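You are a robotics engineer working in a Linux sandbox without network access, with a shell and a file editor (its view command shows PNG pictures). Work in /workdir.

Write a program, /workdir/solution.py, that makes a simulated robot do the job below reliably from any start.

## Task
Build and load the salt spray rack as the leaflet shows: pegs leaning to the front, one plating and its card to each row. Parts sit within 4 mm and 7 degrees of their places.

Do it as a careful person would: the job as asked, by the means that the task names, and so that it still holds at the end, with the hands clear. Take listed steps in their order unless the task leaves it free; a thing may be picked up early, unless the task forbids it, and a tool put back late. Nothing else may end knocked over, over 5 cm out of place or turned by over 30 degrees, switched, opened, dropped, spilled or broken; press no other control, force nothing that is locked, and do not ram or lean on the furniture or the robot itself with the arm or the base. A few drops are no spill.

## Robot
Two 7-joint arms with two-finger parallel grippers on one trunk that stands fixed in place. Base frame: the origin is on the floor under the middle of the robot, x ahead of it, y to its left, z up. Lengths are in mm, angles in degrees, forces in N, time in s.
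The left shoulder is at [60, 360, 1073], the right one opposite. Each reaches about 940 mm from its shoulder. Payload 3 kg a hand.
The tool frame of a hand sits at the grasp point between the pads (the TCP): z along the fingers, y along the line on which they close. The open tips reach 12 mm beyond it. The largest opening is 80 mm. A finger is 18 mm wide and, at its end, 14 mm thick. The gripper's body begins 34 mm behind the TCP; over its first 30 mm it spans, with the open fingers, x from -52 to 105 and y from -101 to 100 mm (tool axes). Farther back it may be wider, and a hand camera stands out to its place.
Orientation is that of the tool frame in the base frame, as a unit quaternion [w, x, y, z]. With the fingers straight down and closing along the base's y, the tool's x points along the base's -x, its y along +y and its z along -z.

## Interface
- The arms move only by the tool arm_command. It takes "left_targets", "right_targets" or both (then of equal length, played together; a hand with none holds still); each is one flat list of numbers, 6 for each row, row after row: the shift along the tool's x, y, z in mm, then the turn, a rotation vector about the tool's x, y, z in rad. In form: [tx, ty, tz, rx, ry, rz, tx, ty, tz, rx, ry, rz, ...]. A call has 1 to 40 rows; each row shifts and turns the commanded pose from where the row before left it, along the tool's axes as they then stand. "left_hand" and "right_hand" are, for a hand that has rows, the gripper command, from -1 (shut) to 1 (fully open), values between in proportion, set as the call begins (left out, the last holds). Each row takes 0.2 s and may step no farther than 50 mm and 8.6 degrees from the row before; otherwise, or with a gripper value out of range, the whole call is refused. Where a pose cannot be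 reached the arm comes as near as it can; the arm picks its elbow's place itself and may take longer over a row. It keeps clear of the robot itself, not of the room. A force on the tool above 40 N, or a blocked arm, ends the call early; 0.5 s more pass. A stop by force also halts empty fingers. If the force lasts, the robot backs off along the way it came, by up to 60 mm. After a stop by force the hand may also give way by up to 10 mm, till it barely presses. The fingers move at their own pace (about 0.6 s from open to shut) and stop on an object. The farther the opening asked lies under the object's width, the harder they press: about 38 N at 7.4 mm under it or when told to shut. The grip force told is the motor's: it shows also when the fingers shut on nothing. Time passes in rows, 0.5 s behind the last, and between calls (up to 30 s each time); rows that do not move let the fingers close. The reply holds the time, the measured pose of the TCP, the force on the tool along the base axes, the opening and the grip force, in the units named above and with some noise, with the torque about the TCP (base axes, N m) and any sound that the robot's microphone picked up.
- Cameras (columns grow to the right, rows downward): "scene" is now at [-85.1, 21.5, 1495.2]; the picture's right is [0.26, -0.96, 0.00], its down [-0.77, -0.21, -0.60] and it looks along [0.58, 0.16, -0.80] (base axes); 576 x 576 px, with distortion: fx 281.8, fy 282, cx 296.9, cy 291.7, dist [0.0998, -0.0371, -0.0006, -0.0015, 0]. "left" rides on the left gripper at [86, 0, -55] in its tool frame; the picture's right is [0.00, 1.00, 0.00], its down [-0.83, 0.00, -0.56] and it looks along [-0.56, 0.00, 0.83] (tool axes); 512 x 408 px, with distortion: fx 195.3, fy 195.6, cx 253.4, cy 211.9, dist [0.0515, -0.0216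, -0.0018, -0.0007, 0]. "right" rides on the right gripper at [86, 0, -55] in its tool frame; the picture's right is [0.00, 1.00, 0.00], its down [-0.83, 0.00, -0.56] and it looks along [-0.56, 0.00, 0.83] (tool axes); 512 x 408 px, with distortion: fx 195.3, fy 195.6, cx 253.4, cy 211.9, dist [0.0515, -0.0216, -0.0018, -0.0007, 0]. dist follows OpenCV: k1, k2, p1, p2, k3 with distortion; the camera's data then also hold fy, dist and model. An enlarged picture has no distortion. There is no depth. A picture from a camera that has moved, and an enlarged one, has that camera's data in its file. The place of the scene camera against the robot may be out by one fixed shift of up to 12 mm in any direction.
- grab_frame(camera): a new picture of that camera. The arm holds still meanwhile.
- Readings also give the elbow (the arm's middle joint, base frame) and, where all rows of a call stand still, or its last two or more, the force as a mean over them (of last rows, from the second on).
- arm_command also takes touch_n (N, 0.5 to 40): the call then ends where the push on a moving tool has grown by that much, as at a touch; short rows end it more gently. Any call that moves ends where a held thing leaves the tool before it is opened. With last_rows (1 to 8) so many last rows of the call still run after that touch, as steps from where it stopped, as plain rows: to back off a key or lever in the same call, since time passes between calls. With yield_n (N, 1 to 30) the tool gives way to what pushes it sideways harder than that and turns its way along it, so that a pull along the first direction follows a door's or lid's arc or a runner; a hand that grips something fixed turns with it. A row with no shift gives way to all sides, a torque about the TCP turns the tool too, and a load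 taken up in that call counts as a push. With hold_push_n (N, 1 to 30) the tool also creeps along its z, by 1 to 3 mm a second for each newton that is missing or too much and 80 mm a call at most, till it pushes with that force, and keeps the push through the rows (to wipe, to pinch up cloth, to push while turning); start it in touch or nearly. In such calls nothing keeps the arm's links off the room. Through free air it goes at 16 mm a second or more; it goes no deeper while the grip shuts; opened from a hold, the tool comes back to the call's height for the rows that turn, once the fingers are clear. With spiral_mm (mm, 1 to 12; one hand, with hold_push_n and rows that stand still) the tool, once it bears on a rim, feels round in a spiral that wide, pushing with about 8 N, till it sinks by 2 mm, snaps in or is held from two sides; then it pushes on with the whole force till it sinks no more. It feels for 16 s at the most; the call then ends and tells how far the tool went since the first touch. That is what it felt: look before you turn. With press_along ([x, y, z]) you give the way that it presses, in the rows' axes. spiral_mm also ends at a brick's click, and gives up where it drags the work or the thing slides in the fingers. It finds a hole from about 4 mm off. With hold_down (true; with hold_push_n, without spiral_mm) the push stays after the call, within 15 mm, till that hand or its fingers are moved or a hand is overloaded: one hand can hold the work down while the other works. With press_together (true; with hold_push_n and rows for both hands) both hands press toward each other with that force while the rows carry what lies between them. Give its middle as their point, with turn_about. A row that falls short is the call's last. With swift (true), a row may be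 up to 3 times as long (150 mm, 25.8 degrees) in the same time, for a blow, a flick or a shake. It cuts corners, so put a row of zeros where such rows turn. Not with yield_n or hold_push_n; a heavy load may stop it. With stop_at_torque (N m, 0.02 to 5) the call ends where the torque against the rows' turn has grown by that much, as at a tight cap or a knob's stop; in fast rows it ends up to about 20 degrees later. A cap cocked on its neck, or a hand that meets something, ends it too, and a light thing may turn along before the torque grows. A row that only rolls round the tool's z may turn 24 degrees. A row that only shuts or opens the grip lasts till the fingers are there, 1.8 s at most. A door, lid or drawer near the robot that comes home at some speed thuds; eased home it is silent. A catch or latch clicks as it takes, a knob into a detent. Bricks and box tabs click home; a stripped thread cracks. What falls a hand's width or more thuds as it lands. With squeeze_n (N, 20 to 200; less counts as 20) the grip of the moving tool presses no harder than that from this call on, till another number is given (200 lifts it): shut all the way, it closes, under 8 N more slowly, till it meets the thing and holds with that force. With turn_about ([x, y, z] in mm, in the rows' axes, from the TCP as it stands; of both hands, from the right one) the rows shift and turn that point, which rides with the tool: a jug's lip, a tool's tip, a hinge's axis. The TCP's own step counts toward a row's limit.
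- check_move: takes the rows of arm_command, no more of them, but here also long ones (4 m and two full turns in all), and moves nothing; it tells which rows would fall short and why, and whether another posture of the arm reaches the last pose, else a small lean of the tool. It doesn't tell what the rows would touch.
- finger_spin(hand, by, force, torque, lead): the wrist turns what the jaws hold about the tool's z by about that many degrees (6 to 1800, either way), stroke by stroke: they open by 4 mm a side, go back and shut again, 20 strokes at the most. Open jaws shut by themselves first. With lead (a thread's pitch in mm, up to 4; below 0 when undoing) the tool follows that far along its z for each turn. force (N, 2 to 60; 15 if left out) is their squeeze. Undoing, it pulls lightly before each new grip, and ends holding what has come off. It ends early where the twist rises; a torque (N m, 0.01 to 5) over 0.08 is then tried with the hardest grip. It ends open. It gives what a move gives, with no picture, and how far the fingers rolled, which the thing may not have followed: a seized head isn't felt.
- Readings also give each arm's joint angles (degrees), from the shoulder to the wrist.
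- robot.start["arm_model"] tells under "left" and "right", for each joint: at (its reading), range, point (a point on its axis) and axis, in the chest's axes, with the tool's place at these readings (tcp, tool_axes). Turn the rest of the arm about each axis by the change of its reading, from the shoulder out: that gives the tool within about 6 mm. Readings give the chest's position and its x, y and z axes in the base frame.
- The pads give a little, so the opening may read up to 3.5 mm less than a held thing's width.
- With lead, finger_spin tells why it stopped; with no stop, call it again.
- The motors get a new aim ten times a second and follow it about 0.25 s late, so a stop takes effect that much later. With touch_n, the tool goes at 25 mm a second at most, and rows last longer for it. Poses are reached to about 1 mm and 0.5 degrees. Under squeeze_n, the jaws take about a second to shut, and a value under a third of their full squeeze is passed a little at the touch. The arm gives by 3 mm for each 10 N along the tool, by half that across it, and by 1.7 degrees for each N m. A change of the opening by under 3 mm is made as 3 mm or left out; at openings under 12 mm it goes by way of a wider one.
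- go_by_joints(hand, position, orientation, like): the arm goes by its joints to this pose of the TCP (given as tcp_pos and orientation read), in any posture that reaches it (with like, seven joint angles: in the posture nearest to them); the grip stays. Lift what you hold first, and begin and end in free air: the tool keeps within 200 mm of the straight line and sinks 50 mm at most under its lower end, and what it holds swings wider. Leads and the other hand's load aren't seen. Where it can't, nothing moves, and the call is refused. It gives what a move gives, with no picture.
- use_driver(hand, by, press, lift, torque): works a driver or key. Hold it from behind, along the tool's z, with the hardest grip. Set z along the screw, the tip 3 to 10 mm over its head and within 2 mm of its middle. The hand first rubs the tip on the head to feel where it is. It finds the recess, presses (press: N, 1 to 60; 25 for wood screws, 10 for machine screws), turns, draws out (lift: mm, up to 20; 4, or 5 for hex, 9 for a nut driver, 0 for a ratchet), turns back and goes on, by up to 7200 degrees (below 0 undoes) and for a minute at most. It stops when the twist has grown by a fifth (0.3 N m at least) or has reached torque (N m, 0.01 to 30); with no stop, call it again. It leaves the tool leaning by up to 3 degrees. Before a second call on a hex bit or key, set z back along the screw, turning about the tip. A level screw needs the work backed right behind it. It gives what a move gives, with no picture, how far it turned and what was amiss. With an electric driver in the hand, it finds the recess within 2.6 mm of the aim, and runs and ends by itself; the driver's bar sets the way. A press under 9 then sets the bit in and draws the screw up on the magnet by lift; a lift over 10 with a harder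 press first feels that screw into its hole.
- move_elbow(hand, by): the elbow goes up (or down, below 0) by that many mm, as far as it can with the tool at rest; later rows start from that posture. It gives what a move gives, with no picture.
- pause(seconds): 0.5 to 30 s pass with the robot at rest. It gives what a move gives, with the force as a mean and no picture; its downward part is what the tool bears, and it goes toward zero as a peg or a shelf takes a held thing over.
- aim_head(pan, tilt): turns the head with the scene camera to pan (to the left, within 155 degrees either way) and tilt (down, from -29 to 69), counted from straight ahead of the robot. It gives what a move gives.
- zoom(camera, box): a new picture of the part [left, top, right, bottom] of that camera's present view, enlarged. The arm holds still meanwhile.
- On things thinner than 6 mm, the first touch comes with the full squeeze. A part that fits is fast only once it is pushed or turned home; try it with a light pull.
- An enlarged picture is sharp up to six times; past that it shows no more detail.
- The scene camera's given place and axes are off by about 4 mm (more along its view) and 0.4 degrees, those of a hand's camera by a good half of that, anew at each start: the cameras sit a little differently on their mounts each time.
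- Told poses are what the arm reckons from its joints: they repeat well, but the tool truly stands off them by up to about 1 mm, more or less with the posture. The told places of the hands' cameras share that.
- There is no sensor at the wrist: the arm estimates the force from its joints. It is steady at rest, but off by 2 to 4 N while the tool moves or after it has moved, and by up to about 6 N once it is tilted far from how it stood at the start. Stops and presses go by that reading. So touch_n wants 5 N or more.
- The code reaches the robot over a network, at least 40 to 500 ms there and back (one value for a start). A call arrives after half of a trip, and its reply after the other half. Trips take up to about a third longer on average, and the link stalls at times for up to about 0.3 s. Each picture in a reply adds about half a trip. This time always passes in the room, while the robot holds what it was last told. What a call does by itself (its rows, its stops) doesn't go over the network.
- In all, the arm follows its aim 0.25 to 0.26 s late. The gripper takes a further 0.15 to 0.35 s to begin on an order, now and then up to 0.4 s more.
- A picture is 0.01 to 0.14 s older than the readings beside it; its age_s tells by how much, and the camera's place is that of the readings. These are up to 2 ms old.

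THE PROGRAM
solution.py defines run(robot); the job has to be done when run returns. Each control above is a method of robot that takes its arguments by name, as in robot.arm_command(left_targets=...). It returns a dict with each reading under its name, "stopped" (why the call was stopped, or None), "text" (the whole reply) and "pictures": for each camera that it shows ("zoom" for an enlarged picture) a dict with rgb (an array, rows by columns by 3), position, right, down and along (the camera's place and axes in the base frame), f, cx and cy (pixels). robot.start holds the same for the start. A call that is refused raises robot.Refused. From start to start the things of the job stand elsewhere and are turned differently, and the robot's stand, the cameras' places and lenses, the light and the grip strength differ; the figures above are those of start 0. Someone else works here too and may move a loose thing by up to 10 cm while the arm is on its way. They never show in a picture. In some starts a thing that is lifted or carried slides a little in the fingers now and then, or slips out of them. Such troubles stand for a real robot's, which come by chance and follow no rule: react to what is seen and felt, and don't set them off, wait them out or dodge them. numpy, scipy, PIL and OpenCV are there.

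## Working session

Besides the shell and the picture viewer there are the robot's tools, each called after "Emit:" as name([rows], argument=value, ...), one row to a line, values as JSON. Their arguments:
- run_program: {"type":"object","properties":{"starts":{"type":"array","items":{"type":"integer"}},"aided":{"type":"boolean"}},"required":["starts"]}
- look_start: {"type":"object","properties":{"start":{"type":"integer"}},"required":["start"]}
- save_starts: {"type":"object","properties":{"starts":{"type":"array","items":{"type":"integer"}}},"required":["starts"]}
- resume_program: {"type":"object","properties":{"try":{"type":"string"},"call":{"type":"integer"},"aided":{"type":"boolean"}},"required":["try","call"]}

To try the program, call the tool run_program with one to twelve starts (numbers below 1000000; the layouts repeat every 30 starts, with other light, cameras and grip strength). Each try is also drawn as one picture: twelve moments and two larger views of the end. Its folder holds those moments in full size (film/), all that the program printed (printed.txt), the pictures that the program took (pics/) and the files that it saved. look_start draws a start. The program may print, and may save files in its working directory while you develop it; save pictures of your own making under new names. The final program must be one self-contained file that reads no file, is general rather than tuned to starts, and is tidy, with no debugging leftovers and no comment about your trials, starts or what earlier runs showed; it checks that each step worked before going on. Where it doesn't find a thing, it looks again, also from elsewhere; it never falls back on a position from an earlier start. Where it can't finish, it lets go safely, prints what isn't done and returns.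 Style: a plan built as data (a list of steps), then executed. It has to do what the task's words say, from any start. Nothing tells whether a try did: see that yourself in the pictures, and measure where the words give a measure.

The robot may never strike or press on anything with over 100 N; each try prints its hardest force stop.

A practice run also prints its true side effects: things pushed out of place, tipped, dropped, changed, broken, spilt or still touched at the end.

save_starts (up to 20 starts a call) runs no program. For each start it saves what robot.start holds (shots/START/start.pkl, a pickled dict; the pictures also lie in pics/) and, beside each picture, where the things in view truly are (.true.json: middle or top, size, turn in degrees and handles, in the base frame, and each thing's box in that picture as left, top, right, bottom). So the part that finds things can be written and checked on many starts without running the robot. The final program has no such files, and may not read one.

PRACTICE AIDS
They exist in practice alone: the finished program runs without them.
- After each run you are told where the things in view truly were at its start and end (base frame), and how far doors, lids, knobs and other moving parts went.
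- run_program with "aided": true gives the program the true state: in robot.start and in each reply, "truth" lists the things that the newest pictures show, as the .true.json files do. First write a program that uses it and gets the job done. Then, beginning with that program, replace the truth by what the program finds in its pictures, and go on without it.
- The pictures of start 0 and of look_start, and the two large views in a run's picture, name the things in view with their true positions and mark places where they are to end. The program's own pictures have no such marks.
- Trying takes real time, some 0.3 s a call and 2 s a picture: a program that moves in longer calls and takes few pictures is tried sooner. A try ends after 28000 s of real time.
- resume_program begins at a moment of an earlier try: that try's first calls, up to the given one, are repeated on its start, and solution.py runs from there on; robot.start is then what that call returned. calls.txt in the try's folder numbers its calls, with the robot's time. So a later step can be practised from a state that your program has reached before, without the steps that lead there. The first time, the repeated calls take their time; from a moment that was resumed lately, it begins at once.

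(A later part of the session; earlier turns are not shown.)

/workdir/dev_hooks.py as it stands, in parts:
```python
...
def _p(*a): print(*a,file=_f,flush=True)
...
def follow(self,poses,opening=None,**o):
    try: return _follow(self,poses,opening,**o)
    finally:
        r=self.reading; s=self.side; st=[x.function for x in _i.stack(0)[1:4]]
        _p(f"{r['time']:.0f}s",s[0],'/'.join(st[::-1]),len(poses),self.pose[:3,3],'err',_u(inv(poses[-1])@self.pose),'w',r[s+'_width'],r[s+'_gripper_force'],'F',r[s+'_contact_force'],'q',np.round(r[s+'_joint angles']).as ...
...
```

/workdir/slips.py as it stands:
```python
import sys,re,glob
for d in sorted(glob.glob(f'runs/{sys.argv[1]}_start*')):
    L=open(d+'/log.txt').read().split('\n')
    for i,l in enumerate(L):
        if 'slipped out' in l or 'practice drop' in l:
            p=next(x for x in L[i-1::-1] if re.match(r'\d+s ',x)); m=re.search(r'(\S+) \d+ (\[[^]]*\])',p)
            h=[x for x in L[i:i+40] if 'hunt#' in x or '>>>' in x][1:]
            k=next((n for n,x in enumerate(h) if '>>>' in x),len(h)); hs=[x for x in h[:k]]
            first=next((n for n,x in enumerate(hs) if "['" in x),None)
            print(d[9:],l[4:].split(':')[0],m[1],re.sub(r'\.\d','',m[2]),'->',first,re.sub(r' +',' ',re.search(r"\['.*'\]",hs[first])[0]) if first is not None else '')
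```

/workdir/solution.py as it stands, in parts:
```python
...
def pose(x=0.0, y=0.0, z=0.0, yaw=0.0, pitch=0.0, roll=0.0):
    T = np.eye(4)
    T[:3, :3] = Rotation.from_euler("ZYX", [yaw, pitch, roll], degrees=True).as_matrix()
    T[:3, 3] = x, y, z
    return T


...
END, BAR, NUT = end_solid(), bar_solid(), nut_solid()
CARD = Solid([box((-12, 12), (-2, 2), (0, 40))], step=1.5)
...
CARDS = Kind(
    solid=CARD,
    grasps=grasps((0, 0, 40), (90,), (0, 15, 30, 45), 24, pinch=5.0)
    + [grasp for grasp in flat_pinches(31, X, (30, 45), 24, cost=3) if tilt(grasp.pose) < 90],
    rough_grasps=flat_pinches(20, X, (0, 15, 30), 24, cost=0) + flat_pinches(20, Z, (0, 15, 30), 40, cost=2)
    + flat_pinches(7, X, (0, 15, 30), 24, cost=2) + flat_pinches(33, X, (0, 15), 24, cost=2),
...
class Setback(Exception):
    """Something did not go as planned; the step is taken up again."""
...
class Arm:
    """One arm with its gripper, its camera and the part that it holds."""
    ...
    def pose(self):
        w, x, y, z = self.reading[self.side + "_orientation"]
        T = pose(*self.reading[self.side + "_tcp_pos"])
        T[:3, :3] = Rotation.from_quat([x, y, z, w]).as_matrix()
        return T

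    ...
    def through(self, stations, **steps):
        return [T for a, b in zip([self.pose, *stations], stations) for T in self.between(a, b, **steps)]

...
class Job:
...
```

```bash
cd /workdir && cat > drop2_hooks.py <<'EOF'

# ======== practice: face grasps, drops on the way
_PROB={id(END):.15,id(BAR):.15,id(NUT):.12,id(CARD):.25}; _RNG=[None]; _LAST=[None]; _DONE={}
_go=Arm.go
def go(self,stations):
    if _RNG[0] is None:
        _RNG[0]=np.random.default_rng(int(self.robot.start['left_tcp_pos'][0]*10))
        for g in CARDS.grasps:
            if g.width==4: g.cost=-6
    g=_RNG[0]; st=[x.function for x in _i.stack(0)[1:4]]
    if self.part and st[0]=='lift':
        _LAST[0]=None; key=(id(self.part.solid),self.part.colour,len(_J[0].bench.rack))
        if key not in _DONE and g.random()<_PROB[id(self.part.solid)]: _DONE[key]=1; _LAST[0]=g.uniform(60,200)
    if self.part and st[0]=='travel' and _LAST[0]:
        P=self.through(stations,step=20); d=np.array([np.linalg.norm(T[:2,3]-self.pose[:2,3]) for T in P]); k=max(1,int((d<_LAST[0]).sum())); _LAST[0]=None
        self.follow(P[:k]); self.part=None; self.follow([self.pose],self.opening+25); _p('   DROP carry')
        raise Setback('practice drop')
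    _go(self,stations)
Arm.go=go
_J=[None]; _ji=Job.__init__
def ji(self,r): _ji(self,r); _J[0]=self
Job.__init__=ji
EOF
cat src/*.py dev_hooks.py drop2_hooks.py > solution.py && python3 -m py_compile solution.py
```

```text
(no output)
```

Emit:
run_program(starts=[56,57,58,59,13,20], aided=true)

```text
start 56: the program ran to its end; ended at 808 s after 611 calls; force stops 0; side effects: none; picture: runs/030_start56/film.png
truly, at the start (base frame, mm): grey rack base middle [556.0, 158.0, 761.0], turned -92.0 degrees; stepped rack end middle [412.0, 236.0, 790.0], turned -12.0 degrees; stepped rack end middle [396.0, 28.0, 790.0], turned -2.0 degrees; peg bar middle [506.0, 351.0, 768.0], turned 1.0 degrees; silver test nut middle [468.0, -128.0, 768.0], turned -89.0 degrees; silver test nut middle [418.0, -129.0, 768.0], turned -89.0 degrees; silver test nut middle [420.0, -225.0, 768.0], turned -89.0 degrees; silver test nut middle [518.0, -127.0, 768.0], turned -89.0 degrees; blue lot card middle [746.0, -224.0, 775.0], turned -88.0 degrees; peg bar middle [573.0, 425.0, 768.0], turned 177.0 degrees; gold test nut middle [520.0, -223.0, 768.0], turned -89.0 degrees; gold test nut middle [470.0, -224.0, 768.0], turned -89.0 degrees; gold test nut middle [569.0, -174.0, 768.0], turned -89.0 degrees; gold test nut middle [519.0, -175.0, 768.0], turned -89.0 degrees; red lot card middle [742.0, -124.0, 775.0], turned -88.0 degrees; peg bar middle [559.0, 480.0, 768.0], turned 2.0 degrees
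truly, at the end (base frame, mm): grey rack base middle [556.0, 158.0, 761.0], turned -92.0 degrees; stepped rack end middle [559.0, 263.0, 800.0], turned -92.0 degrees; stepped rack end middle [552.0, 53.0, 800.0], turned -92.0 degrees; peg bar middle [506.0, 161.0, 806.0], turned -92.0 degrees; silver test nut middle [501.0, 161.0, 818.0], turned -92.0 degrees; silver test nut middle [503.0, 199.0, 818.0], turned -92.0 degrees; silver test nut middle [501.0, 123.0, 819.0], turned -92.0 degrees; silver test nut middle [504.0, 236.0, 818.0], turned -92.0 degrees; blue lot card middle [503.0, 83.0, 829.0], turned -92.0 degrees; peg bar middle [606.0, 157.0, 846.0], turned -92.0 degrees; gold test nut middle [551.0, 122.0, 839.0], turned -92.0 degrees; gold test nut middle [553.0, 198.0, 839.0], turned -92.0 degrees; gold test nut middle [552.0, 160.0, 839.0], turned -93.0 degrees; gold test nut middle [554.0, 236.0, 838.0], turned -92.0 degrees; red lot card middle [553.0, 82.0, 849.0], turned 88.0 degrees; peg bar middle [556.0, 159.0, 826.0], turned -92.0 degrees
right end: practice drop
red card: practice drop
red card: the part is not where it was seen
The rack is built and loaded.
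real 1256 s

start 57: the program ran to its end; ended at 1355 s after 876 calls; force stops 0; side effects: none; picture: runs/030_start57/film.png
truly, at the start (base frame, mm): grey rack base middle [594.0, 248.0, 761.0], turned -82.0 degrees; stepped rack end middle [439.0, 328.0, 790.0], turned 4.0 degrees; stepped rack end middle [434.0, 154.0, 790.0], turned 4.0 degrees; peg bar middle [567.0, 455.0, 768.0], turned 3.0 degrees; silver test nut middle [541.0, -11.0, 768.0], turned -89.0 degrees; silver test nut middle [491.0, -12.0, 768.0], turned -89.0 degrees; silver test nut middle [492.0, -108.0, 768.0], turned -89.0 degrees; silver test nut middle [591.0, -10.0, 768.0], turned -89.0 degrees; blue lot card middle [766.0, -148.0, 775.0], turned -91.0 degrees; peg bar middle [575.0, 518.0, 768.0], turned 0.0 degrees; gold test nut middle [592.0, -106.0, 768.0], turned -89.0 degrees; gold test nut middle [542.0, -107.0, 768.0], turned -89.0 degrees; gold test nut middle [641.0, -58.0, 768.0], turned -89.0 degrees; gold test nut middle [591.0, -58.0, 768.0], turned -89.0 degrees; red lot card middle [768.0, -48.0, 775.0], turned -91.0 degrees; peg bar middle [632.0, 594.0, 768.0], turned -13.0 degrees
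truly, at the end (base frame, mm): grey rack base middle [594.0, 248.0, 761.0], turned -82.0 degrees; stepped rack end middle [609.0, 144.0, 800.0], turned -82.0 degrees; stepped rack end middle [579.0, 352.0, 800.0], turned -82.0 degrees; peg bar middle [644.0, 256.0, 846.0], turned -82.0 degrees; silver test nut middle [530.0, 316.0, 818.0], turned -83.0 degrees; silver test nut middle [535.0, 278.0, 819.0], turned -81.0 degrees; silver test nut middle [546.0, 204.0, 819.0], turned -82.0 degrees; silver test nut middle [540.0, 242.0, 818.0], turned -82.0 degrees; blue lot card middle [556.0, 165.0, 829.0], turned -82.0 degrees; peg bar middle [545.0, 242.0, 806.0], turned -82.0 degrees; gold test nut middle [595.0, 211.0, 839.0], turned -82.0 degrees; gold test nut middle [590.0, 249.0, 839.0], turned -82.0 degrees; gold test nut middle [584.0, 286.0, 839.0], turned -82.0 degrees; gold test nut middle [579.0, 324.0, 838.0], turned -82.0 degrees; red lot card middle [666.0, 90.0, 752.0], turned -173.0 degrees; peg bar middle [594.0, 249.0, 826.0], turned -82.0 degrees
back bar: practice drop
back bar: the part is not where it was seen
back bar: the rack is not where it was seen
back bar: the rack is not where it was seen
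back bar: the rack is not where it was seen
back bar: the rack is not where it was seen
back bar: the base is not in sight
back bar: the base is not in sight
back bar: the rack is not where it was seen
gold nut 1: the rack is not where it was seen
gold nut 2: the part is not where it was seen
red card: practice drop
red card: no grasp has room and reach
red card: no grasp has room and reach
red card: no grasp has room and reach
red card: no grasp has room and reach
red card: no grasp has room and reach
red card: no grasp has room and reach
red card: no grasp has room and reach
red card: no grasp has room and reach
red card: no such part is in sight
red card: no grasp has room and reach
red card: no grasp has room and reach
red card: no grasp has room and reach
red card: no grasp has room and reach
red card: no grasp has room and reach
red card: no grasp has room and reach
red card: no grasp has room and reach
red card: no grasp has room and reach
Not done: red card
real 1766 s

start 58: the program ran to its end; ended at 2475 s after 1496 calls; force stops 0; side effects: none; picture: runs/030_start58/film.png
truly, at the start (base frame, mm): grey rack base middle [437.0, 145.0, 761.0], turned -93.0 degrees; stepped rack end middle [283.0, 252.0, 790.0], turned -1.0 degrees; stepped rack end middle [289.0, 65.0, 790.0], turned 6.0 degrees; peg bar middle [429.0, 335.0, 768.0], turned -11.0 degrees; silver test nut middle [362.0, -117.0, 768.0], turned -88.0 degrees; silver test nut middle [312.0, -119.0, 768.0], turned -88.0 degrees; silver test nut middle [316.0, -215.0, 768.0], turned -88.0 degrees; silver test nut middle [412.0, -114.0, 768.0], turned -88.0 degrees; blue lot card middle [652.0, -238.0, 775.0], turned -81.0 degrees; peg bar middle [488.0, 427.0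, 768.0], turned -3.0 degrees; gold test nut middle [416.0, -210.0, 768.0], turned -88.0 degrees; gold test nut middle [366.0, -213.0, 768.0], turned -88.0 degrees; gold test nut middle [464.0, -160.0, 768.0], turned -88.0 degrees; gold test nut middle [414.0, -162.0, 768.0], turned -88.0 degrees; red lot card middle [636.0, -140.0, 775.0], turned -81.0 degrees; peg bar middle [447.0, 493.0, 768.0], turned -3.0 degrees
truly, at the end (base frame, mm): grey rack base middle [437.0, 145.0, 761.0], turned -93.0 degrees; stepped rack end middle [443.0, 250.0, 800.0], turned -93.0 degrees; stepped rack end middle [432.0, 39.0, 800.0], turned -93.0 degrees; peg bar middle [488.0, 143.0, 846.0], turned -93.0 degrees; silver test nut middle [386.0, 187.0, 819.0], turned -93.0 degrees; silver test nut middle [414.0, -59.0, 758.0], turned 106.0 degrees; silver test nut middle [384.0, 149.0, 819.0], turned -93.0 degrees; silver test nut middle [387.0, 224.0, 818.0], turned -34.0 degrees; blue lot card middle [384.0, 71.0, 829.0], turned -93.0 degrees; peg bar middle [388.0, 148.0, 806.0], turned -93.0 degrees; gold test nut middle [434.0, 147.0, 839.0], turned -93.0 degrees; gold test nut middle [431.0, 108.0, 838.0], turned -93.0 degrees; gold test nut middle [438.0, 222.0, 838.0], turned -93.0 degrees; gold test nut middle [436.0, 185.0, 839.0], turned -94.0 degrees; red lot card middle [433.0, 68.0, 849.0], turned -93.0 degrees; peg bar middle [438.0, 146.0, 826.0], turned -93.0 degrees
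left end: practice drop
gold nut 4: practice drop
silver nut 3: practice drop
silver nut 4: practice drop
silver nut 4: no grasp has room and reach
silver nut 4: no grasp has room and reach
silver nut 4: no grasp has room and reach
silver nut 4: no grasp has room and reach
silver nut 4: no grasp has room and reach
silver nut 4: no grasp has room and reach
silver nut 4: no grasp has room and reach
silver nut 4: no grasp has room and reach
green card: practice drop
green card: the part is not where it was seen
green card: the part is not where it was seen
green card: the part is not where it was seen
green card: the part is not where it was seen
green card: the part is not where it was seen
green card: the part is not where it was seen
green card: the part is not where it was seen
green card: the part is not where it was seen
blue card: practice drop
silver nut 4: no grasp has room and reach
silver nut 4: no grasp has room and reach
silver nut 4: no grasp has room and reach
silver nut 4: no grasp has room and reach
silver nut 4: no grasp has room and reach
silver nut 4: no grasp has room and reach
silver nut 4: no grasp has room and reach
silver nut 4: no grasp has room and reach
silver nut 4: no grasp has room and reach
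green card: no such part is in sight
green card: the part is not where it was seen
green card: the part is not where it was seen
green card: the part is not where it was seen
Not done: silver nut 4
real 2741 s

start 59: the program ran to its end; ended at 2055 s after 1261 calls; force stops 0; side effects: none; picture: runs/030_start59/film.png
truly, at the start (base frame, mm): grey rack base middle [533.0, 202.0, 761.0], turned -88.0 degrees; stepped rack end middle [393.0, 288.0, 790.0], turned 7.0 degrees; stepped rack end middle [402.0, 103.0, 790.0], turned -7.0 degrees; peg bar middle [511.0, 409.0, 768.0], turned -7.0 degrees; silver test nut middle [472.0, -34.0, 768.0], turned -92.0 degrees; silver test nut middle [422.0, -32.0, 768.0], turned -92.0 degrees; silver test nut middle [418.0, -128.0, 768.0], turned -92.0 degrees; silver test nut middle [522.0, -36.0, 768.0], turned -92.0 degrees; blue lot card middle [682.0, -195.0, 775.0], turned -81.0 degrees; peg bar middle [577.0, 486.0, 768.0], turned -3.0 degrees; gold test nut middle [518.0, -132.0, 768.0], turned -92.0 degrees; gold test nut middle [468.0, -130.0, 768.0], turned -92.0 degrees; gold test nut middle [570.0, -86.0, 768.0], turned -92.0 degrees; gold test nut middle [520.0, -84.0, 768.0], turned -92.0 degrees; red lot card middle [667.0, -96.0, 775.0], turned -81.0 degrees; peg bar middle [528.0, 558.0, 768.0], turned 175.0 degrees
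truly, at the end (base frame, mm): grey rack base middle [533.0, 202.0, 761.0], turned -88.0 degrees; stepped rack end middle [529.0, 307.0, 800.0], turned -88.0 degrees; stepped rack end middle [536.0, 97.0, 800.0], turned -88.0 degrees; peg bar middle [533.0, 202.0, 826.0], turned -88.0 degrees; silver test nut middle [476.0, 275.0, 818.0], turned -87.0 degrees; silver test nut middle [480.0, 160.0, 819.0], turned -88.0 degrees; silver test nut middle [479.0, 198.0, 819.0], turned -88.0 degrees; silver test nut middle [477.0, 237.0, 818.0], turned -88.0 degrees; blue lot card middle [485.0, 122.0, 829.0], turned -87.0 degrees; peg bar middle [483.0, 199.0, 806.0], turned -88.0 degrees; gold test nut middle [529.0, 163.0, 839.0], turned -88.0 degrees; gold test nut middle [528.0, 201.0, 838.0], turned -88.0 degrees; gold test nut middle [527.0, 240.0, 838.0], turned -88.0 degrees; gold test nut middle [526.0, 277.0, 838.0], turned -88.0 degrees; red lot card middle [535.0, 124.0, 849.0], turned -88.0 degrees; peg bar middle [583.0, 205.0, 846.0], turned -88.0 degrees
right end: practice drop
black nut 1: the part is not where it was seen
gold nut 3: the part slipped out of the fingers
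silver nut 3: the part is not where it was seen
silver nut 3: practice drop
silver nut 4: the part slipped out of the fingers
silver nut 4: the part is not where it was seen
green card: practice drop
green card: the part is not where it was seen
green card: the part is not where it was seen
green card: the part is not where it was seen
green card: the part is not where it was seen
green card: the part is not where it was seen
green card: the part is not where it was seen
green card: the part is not where it was seen
green card: the part is not where it was seen
green card: no such part is in sight
green card: the part is not where it was seen
green card: practice drop
The rack is built and loaded.
real 2335 s

start 13: the program ran to its end; ended at 1479 s after 952 calls; force stops 0; side effects: none; picture: runs/030_start13/film.png
truly, at the start (base frame, mm): grey rack base middle [539.0, 262.0, 761.0], turned -96.0 degrees; stepped rack end middle [404.0, 339.0, 790.0], turned 0.0 degrees; stepped rack end middle [382.0, 151.0, 790.0], turned 3.0 degrees; peg bar middle [507.0, 455.0, 768.0], turned -2.0 degrees; silver test nut middle [490.0, 1.0, 768.0], turned -94.0 degrees; silver test nut middle [440.0, 5.0, 768.0], turned -94.0 degrees; silver test nut middle [434.0, -91.0, 768.0], turned -94.0 degrees; silver test nut middle [540.0, -2.0, 768.0], turned -94.0 degrees; blue lot card middle [674.0, -125.0, 775.0], turned -91.0 degrees; peg bar middle [512.0, 519.0, 768.0], turned 2.0 degrees; gold test nut middle [533.0, -98.0, 768.0], turned -94.0 degrees; gold test nut middle [483.0, -94.0, 768.0], turned -94.0 degrees; gold test nut middle [587.0, -53.0, 768.0], turned -94.0 degrees; gold test nut middle [537.0, -50.0, 768.0], turned -94.0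 degrees; red lot card middle [676.0, -25.0, 775.0], turned -91.0 degrees; peg bar middle [565.0, 592.0, 768.0], turned -9.0 degrees
truly, at the end (base frame, mm): grey rack base middle [539.0, 262.0, 761.0], turned -96.0 degrees; stepped rack end middle [550.0, 367.0, 800.0], turned -96.0 degrees; stepped rack end middle [528.0, 158.0, 800.0], turned -96.0 degrees; peg bar middle [589.0, 257.0, 846.0], turned -96.0 degrees; silver test nut middle [489.0, 307.0, 818.0], turned -96.0 degrees; silver test nut middle [493.0, 344.0, 818.0], turned -96.0 degrees; silver test nut middle [481.0, 231.0, 818.0], turned -96.0 degrees; silver test nut middle [485.0, 269.0, 819.0], turned -96.0 degrees; blue lot card middle [481.0, 192.0, 829.0], turned -96.0 degrees; peg bar middle [489.0, 268.0, 806.0], turned -96.0 degrees; gold test nut middle [535.0, 264.0, 838.0], turned -97.0 degrees; gold test nut middle [531.0, 226.0, 839.0], turned -96.0 degrees; gold test nut middle [543.0, 339.0, 838.0], turned -96.0 degrees; gold test nut middle [539.0, 302.0, 838.0], turned -96.0 degrees; red lot card middle [530.0, 186.0, 849.0], turned -96.0 degrees; peg bar middle [539.0, 263.0, 826.0], turned -96.0 degrees
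middle bar: practice drop
black nut 4: practice drop
black nut 4: no grasp has room and reach
black nut 4: no grasp has room and reach
black nut 4: no grasp has room and reach
black nut 4: no grasp has room and reach
black nut 4: no grasp has room and reach
black nut 4: no grasp has room and reach
black nut 4: no grasp has room and reach
black nut 4: no grasp has room and reach
silver nut 1: the part is not where it was seen
silver nut 4: the part is not where it was seen
green card: practice drop
blue card: practice drop
black nut 4: no grasp has room and reach
black nut 4: no grasp has room and reach
black nut 4: no grasp has room and reach
black nut 4: no grasp has room and reach
black nut 4: no grasp has room and reach
black nut 4: no grasp has room and reach
black nut 4: no grasp has room and reach
black nut 4: no grasp has room and reach
black nut 4: no grasp has room and reach
Not done: black nut 4
real 1976 s

start 20: the program ran to its end; ended at 2458 s after 1709 calls; force stops 0; side effects: none; picture: runs/030_start20/film.png
truly, at the start (base frame, mm): grey rack base middle [537.0, 131.0, 761.0], turned -96.0 degrees; stepped rack end middle [386.0, 178.0, 790.0], turned 1.0 degrees; stepped rack end middle [410.0, 10.0, 790.0], turned 0.0 degrees; peg bar middle [518.0, 314.0, 768.0], turned 5.0 degrees; silver test nut middle [485.0, -127.0, 768.0], turned -88.0 degrees; silver test nut middle [435.0, -128.0, 768.0], turned -88.0 degrees; silver test nut middle [437.0, -224.0, 768.0], turned -88.0 degrees; silver test nut middle [535.0, -125.0, 768.0], turned -88.0 degrees; blue lot card middle [669.0, -291.0, 775.0], turned -96.0 degrees; peg bar middle [531.0, 373.0, 768.0], turned 3.0 degrees; gold test nut middle [537.0, -221.0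, 768.0], turned -88.0 degrees; gold test nut middle [487.0, -223.0, 768.0], turned -88.0 degrees; gold test nut middle [586.0, -172.0, 768.0], turned -88.0 degrees; gold test nut middle [536.0, -173.0, 768.0], turned -88.0 degrees; red lot card middle [679.0, -191.0, 775.0], turned -96.0 degrees; peg bar middle [493.0, 448.0, 768.0], turned -179.0 degrees
truly, at the end (base frame, mm): grey rack base middle [537.0, 131.0, 761.0], turned -96.0 degrees; stepped rack end middle [548.0, 235.0, 800.0], turned -96.0 degrees; stepped rack end middle [527.0, 26.0, 800.0], turned -96.0 degrees; peg bar middle [538.0, 130.0, 826.0], turned -96.0 degrees; silver test nut middle [488.0, 174.0, 818.0], turned -96.0 degrees; silver test nut middle [484.0, 136.0, 819.0], turned -96.0 degrees; silver test nut middle [481.0, 98.0, 819.0], turned -96.0 degrees; silver test nut middle [491.0, 211.0, 818.0], turned -97.0 degrees; blue lot card middle [593.0, -146.0, 765.0], turned 22.0 degrees; peg bar middle [488.0, 136.0, 806.0], turned -96.0 degrees; gold test nut middle [537.0, 168.0, 838.0], turned -96.0 degrees; gold test nut middle [534.0, 130.0, 839.0], turned -96.0 degrees; gold test nut middle [541.0, 206.0, 838.0], turned -96.0 degrees; gold test nut middle [654.0, -45.0, 758.0], turned -88.0 degrees; red lot card middle [530.0, 53.0, 849.0], turned -97.0 degrees; peg bar middle [588.0, 125.0, 846.0], turned -96.0 degrees
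black nut 2: practice drop
gold nut 1: practice drop
gold nut 4: no grasp has room and reach
gold nut 4: no grasp has room and reach
gold nut 4: no grasp has room and reach
gold nut 4: no grasp has room and reach
gold nut 4: no grasp has room and reach
gold nut 4: no grasp has room and reach
gold nut 4: no grasp has room and reach
gold nut 4: no grasp has room and reach
gold nut 4: no grasp has room and reach
green card: the part does not go home
green card: the part does not go home
blue card: practice drop
blue card: the part is not where it was seen
blue card: the part is not where it was seen
blue card: the part is not where it was seen
blue card: the part is not where it was seen
blue card: the fingers did not close on the part
blue card: the part is not where it was seen
blue card: the part is not where it was seen
blue card: no grasp has room and reach
gold nut 4: the hand touched something on its way down
gold nut 4: no grasp has room and reach
gold nut 4: no grasp has room and reach
gold nut 4: no grasp has room and reach
gold nut 4: no grasp has room and reach
gold nut 4: no grasp has room and reach
gold nut 4: no grasp has room and reach
gold nut 4: no grasp has room and reach
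gold nut 4: no grasp has room and reach
blue card: the part is not where it was seen
blue card: the part is not where it was seen
blue card: no such part is in sight
blue card: the part is not where it was seen
blue card: the part is not where it was seen
blue card: the part is not where it was seen
blue card: the part is not where it was seen
blue card: the part is not where it was seen
blue card: the part is not where it was seen
Not done: gold nut 4, blue card
real 2768 s
```

```bash
cd /workdir; python3 slips.py 030 | cut -c1-150; n=$(grep -n -m1 "back bar: practice drop" runs/030_start57/log.txt | cut -d: -f1); sed -n "$n,+150p" runs/030_start57/log.txt | grep -E "hunt|truth|>>>|aim|find_rack|to_|sight|detect" | sed -E 's/  +/ /g' | cut -c1-170 | head -32
```

```text
start13 middle bar insert/travel/go [566 515 871] -> 0 ['0.80[556.3 520.1 769.4 -29. 0.1 -0.3]']
start13 black nut 4 insert/travel/go [570  88 895] -> 0 ['0.37A[ 464.6 -219.4 800.8 4.9 7.2 -10.1]']
start13 green card insert/travel/go [554  78.  899] -> 0 ['0.38[ 683.7 -194.1 766.4 -66.6 0. 0. ]']
start13 blue card insert/travel/go [637 -74 844] -> 0 ['0.89A[636.5 -73.9 767.6 88.8 -0. 0.1]']
start20 black nut 2 insert/travel/go [517 -49 873] -> 0 ['0.51A[349.7 -78.5 765.7 179.6 -44.6 90.4]']
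start20 gold nut 1 insert/travel/go [531 -39 889] -> 1 ['0.70[655.4 -46.3 758.8 -86.7 -0. 90. ]']
start20 blue card insert/travel/go [ 606 -174  860] -> 1 ['0.50A[ 595.4 -151. 769.7 102.6 2.9 6.5]']
start56 right end insert/travel/go [532  51.  860] -> 0 ['0.86A[519.8 46.1 812.4 -70.9 0.1 0.2]']
start56 red card insert/travel/go [585  15 913] -> 0 ['0.26A[585.7 -50.5 790.4 100.9 -6.4 -82.8]']
start57 back bar insert/travel/go [609 348.  898] -> 0 ['0.72A[622.4 301.9 842.9 -64.4 18.5 4.6]']
start57 red card insert/travel/go [673.   37 874] -> 0 ['0.39A[ 663.8 55.9 789.7 -173.8 2.2 -83. ]']
start58 left end insert/travel/go [447 249 862] -> 0 ['0.36[ 243.8 237.7 787.7 -179.8 -0.3 0. ]']
start58 gold nut 4 insert/travel/go [ 377 -136  849] -> 0 ['0.89[ 383.7 -136.6 768.1 151.7 0.1 0. ]']
start58 silver nut 3 insert/travel/go [345   6.  858. ] -> 0 ['0.37A[435.3 -13.4 794.2 78.6 16.4 106.1]']
start58 silver nut 4 insert/travel/go [381  17 866] -> 0 ['0.82A[414.6 -59.6 758.8 104.8 3.7 89.2]']
start58 green card insert/travel/go [541 -52 904] -> 2 ['0.77A[413.9 -59.4 758.2 -73.4 -1.4 85. ]']
start58 blue card insert/travel/go [ 542 -167.   853. ] -> 1 ['0.82[ 542.8 -166.2 771.1 -74.3 0.1 0.2]']
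start59 right end insert/travel/go [551.   97 863] -> 0 ['0.51A[558.4 98.2 818. 95.7 -6.6 -13.8]']
start59 gold nut 3 lift/go/go [ 468 -130  815] -> 0 ['0.78[ 463.8 -130.1 766.6 26.4 -0. 0. ]']
start59 silver nut 3 insert/travel/go [436  25 844] -> 0 ['0.75A[549.4 24.7 760.8 89.1 1.6 94.8]']
start59 silver nut 4 lift/go/go [512 -55 815] -> 0 ['0.96[481.6 -56.3 760.8 -90. -0. 90. ]']
start59 green card insert/travel/go [588 -91 862] -> 0 ['0.45[ 572.3 -122.1 773.9 67.7 -0. 0. ]']
start59 green card insert/travel/go [578 -15 872] -> 0 ['0.90A[578. -61.8 753.8 7.9 -1.2 -94.6]']
>>> back bar: practice drop
 hunt#69 bar white ['0.72A[622.4 301.9 842.9 -64.4 18.5 4.6]'] 5.8s
 truth [([638.0, 267.0, 828.0], -65.0, 20)]
 hunt#70 bar white ['0.59A[628.3 289.5 839. -65.1 19.3 5.7]'] 7.9s
 truth [([638.0, 267.0, 828.0], -65.0, 20)]
 to_seat left [632.1 282.2 832. 114.9 -19.3 174.3] tilt 20 w 24.0 cramp 14.0 -> [644.2 245.9 842. 98.3 0. 180. ] tilt 0 w 24.0 cramp 6.3 5.6s
 fit#71 sight bar [ 0.8 -3.5 -0.8 -0.1 -0.4 -0.2] sup 0.56 f 235
>>> back bar: the part is not where it was seen
 hunt#76 bar white ['0.61A[658. 259.8 815.4 131.5 -27.3 49. ]'] 8.0s
 truth [([638.0, 267.0, 828.0], -65.0, 20)]
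 hunt#77 bar white ['0.86A[637.9 267.5 830.3 -65.2 19.1 5.5]'] 8.3s
 truth [([638.0, 267.0, 828.0], -65.0, 20)]
 to_seat left [645.3 251.9 822.3 113.4 -4.2 174.8] tilt 7 w 24.0 cramp 2.7 -> [645.5 237. 844. 98.3 15. 180. ] tilt 15 w 24.0 cramp 2.5 6.0s
 fit#78 sight bar [ 0. -0.1 -0.8 0.4 0.2 0. ] sup 0.84 f 272
 fit#79 sight bar [-0. -0.1 -0.5 0. -0.1 -0. ] sup 0.84 f 205
 fit#85 aim base [ 0.5 -0.8 0.3 -0.1 -0.1 -0.1] sup 0.85 f 184
 fit#91 aim base [0. 0. 0. 0. 0. 0.] sup 0.00 f 184
>>> back bar: the rack is not where it was seen
 fit#92 find_rack base [-0.2 0.5 1.1 -0. -0. 0.4] sup 0.87 f 286
 fit#98 aim base [ 0.1 -1.3 0.4 -0. -0. -0.5] sup 0.85 f 184
 fit#104 aim base [0. 0. 0. 0. 0. 0.] sup 0.00 f 184
>>> back bar: the rack is not where it was seen
 fit#105 find_rack base [ 0. 0. 0. 0. 0. -0.] sup 0.00 f 244
 detect base grey 1 ['0.53[619.8 280.7 750. -62.9 -0. -0. ]'] 0.1s
 fit#106 find_rack base [ 3.3 0. -0.2 0. 0. 0.1] sup 0.46 f 244
 fit#112 aim base [-4.5 -1.6 1. 0. 0.1 0.3] sup 0.33 f 184
>>> back bar: the rack is not where it was seen
 to_bench [ 642.4 503.4 800.2 -150.6 0.6 -178.3] tilt 2 w 24.0 cramp 0.0 3.9s
 hunt#118 bar white ['0.86[625.2 492. 769.8 29.5 0.1 -0.1]'] 10.4s
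 truth [([625.0, 492.0, 768.0], 29.0, 0), ([545.0, 240.0, 806.0], -82.0, 0), ([594.0, 248.0, 826.0], -82.0, 0)]
 to_seat left [ 608.6 482.6 767.9 -150.5 -15.1 -179.9] tilt 15 w 24.0 cramp 0.4 -> [647. 314.1 844. 116.6 -15. 180. ] tilt 15 w 24.0 cramp 0.8 6.3s
 fit#119 sight bar [-0.6 -0.5 0. -0.1 -0. -0.1] sup 0.82 f 227
```

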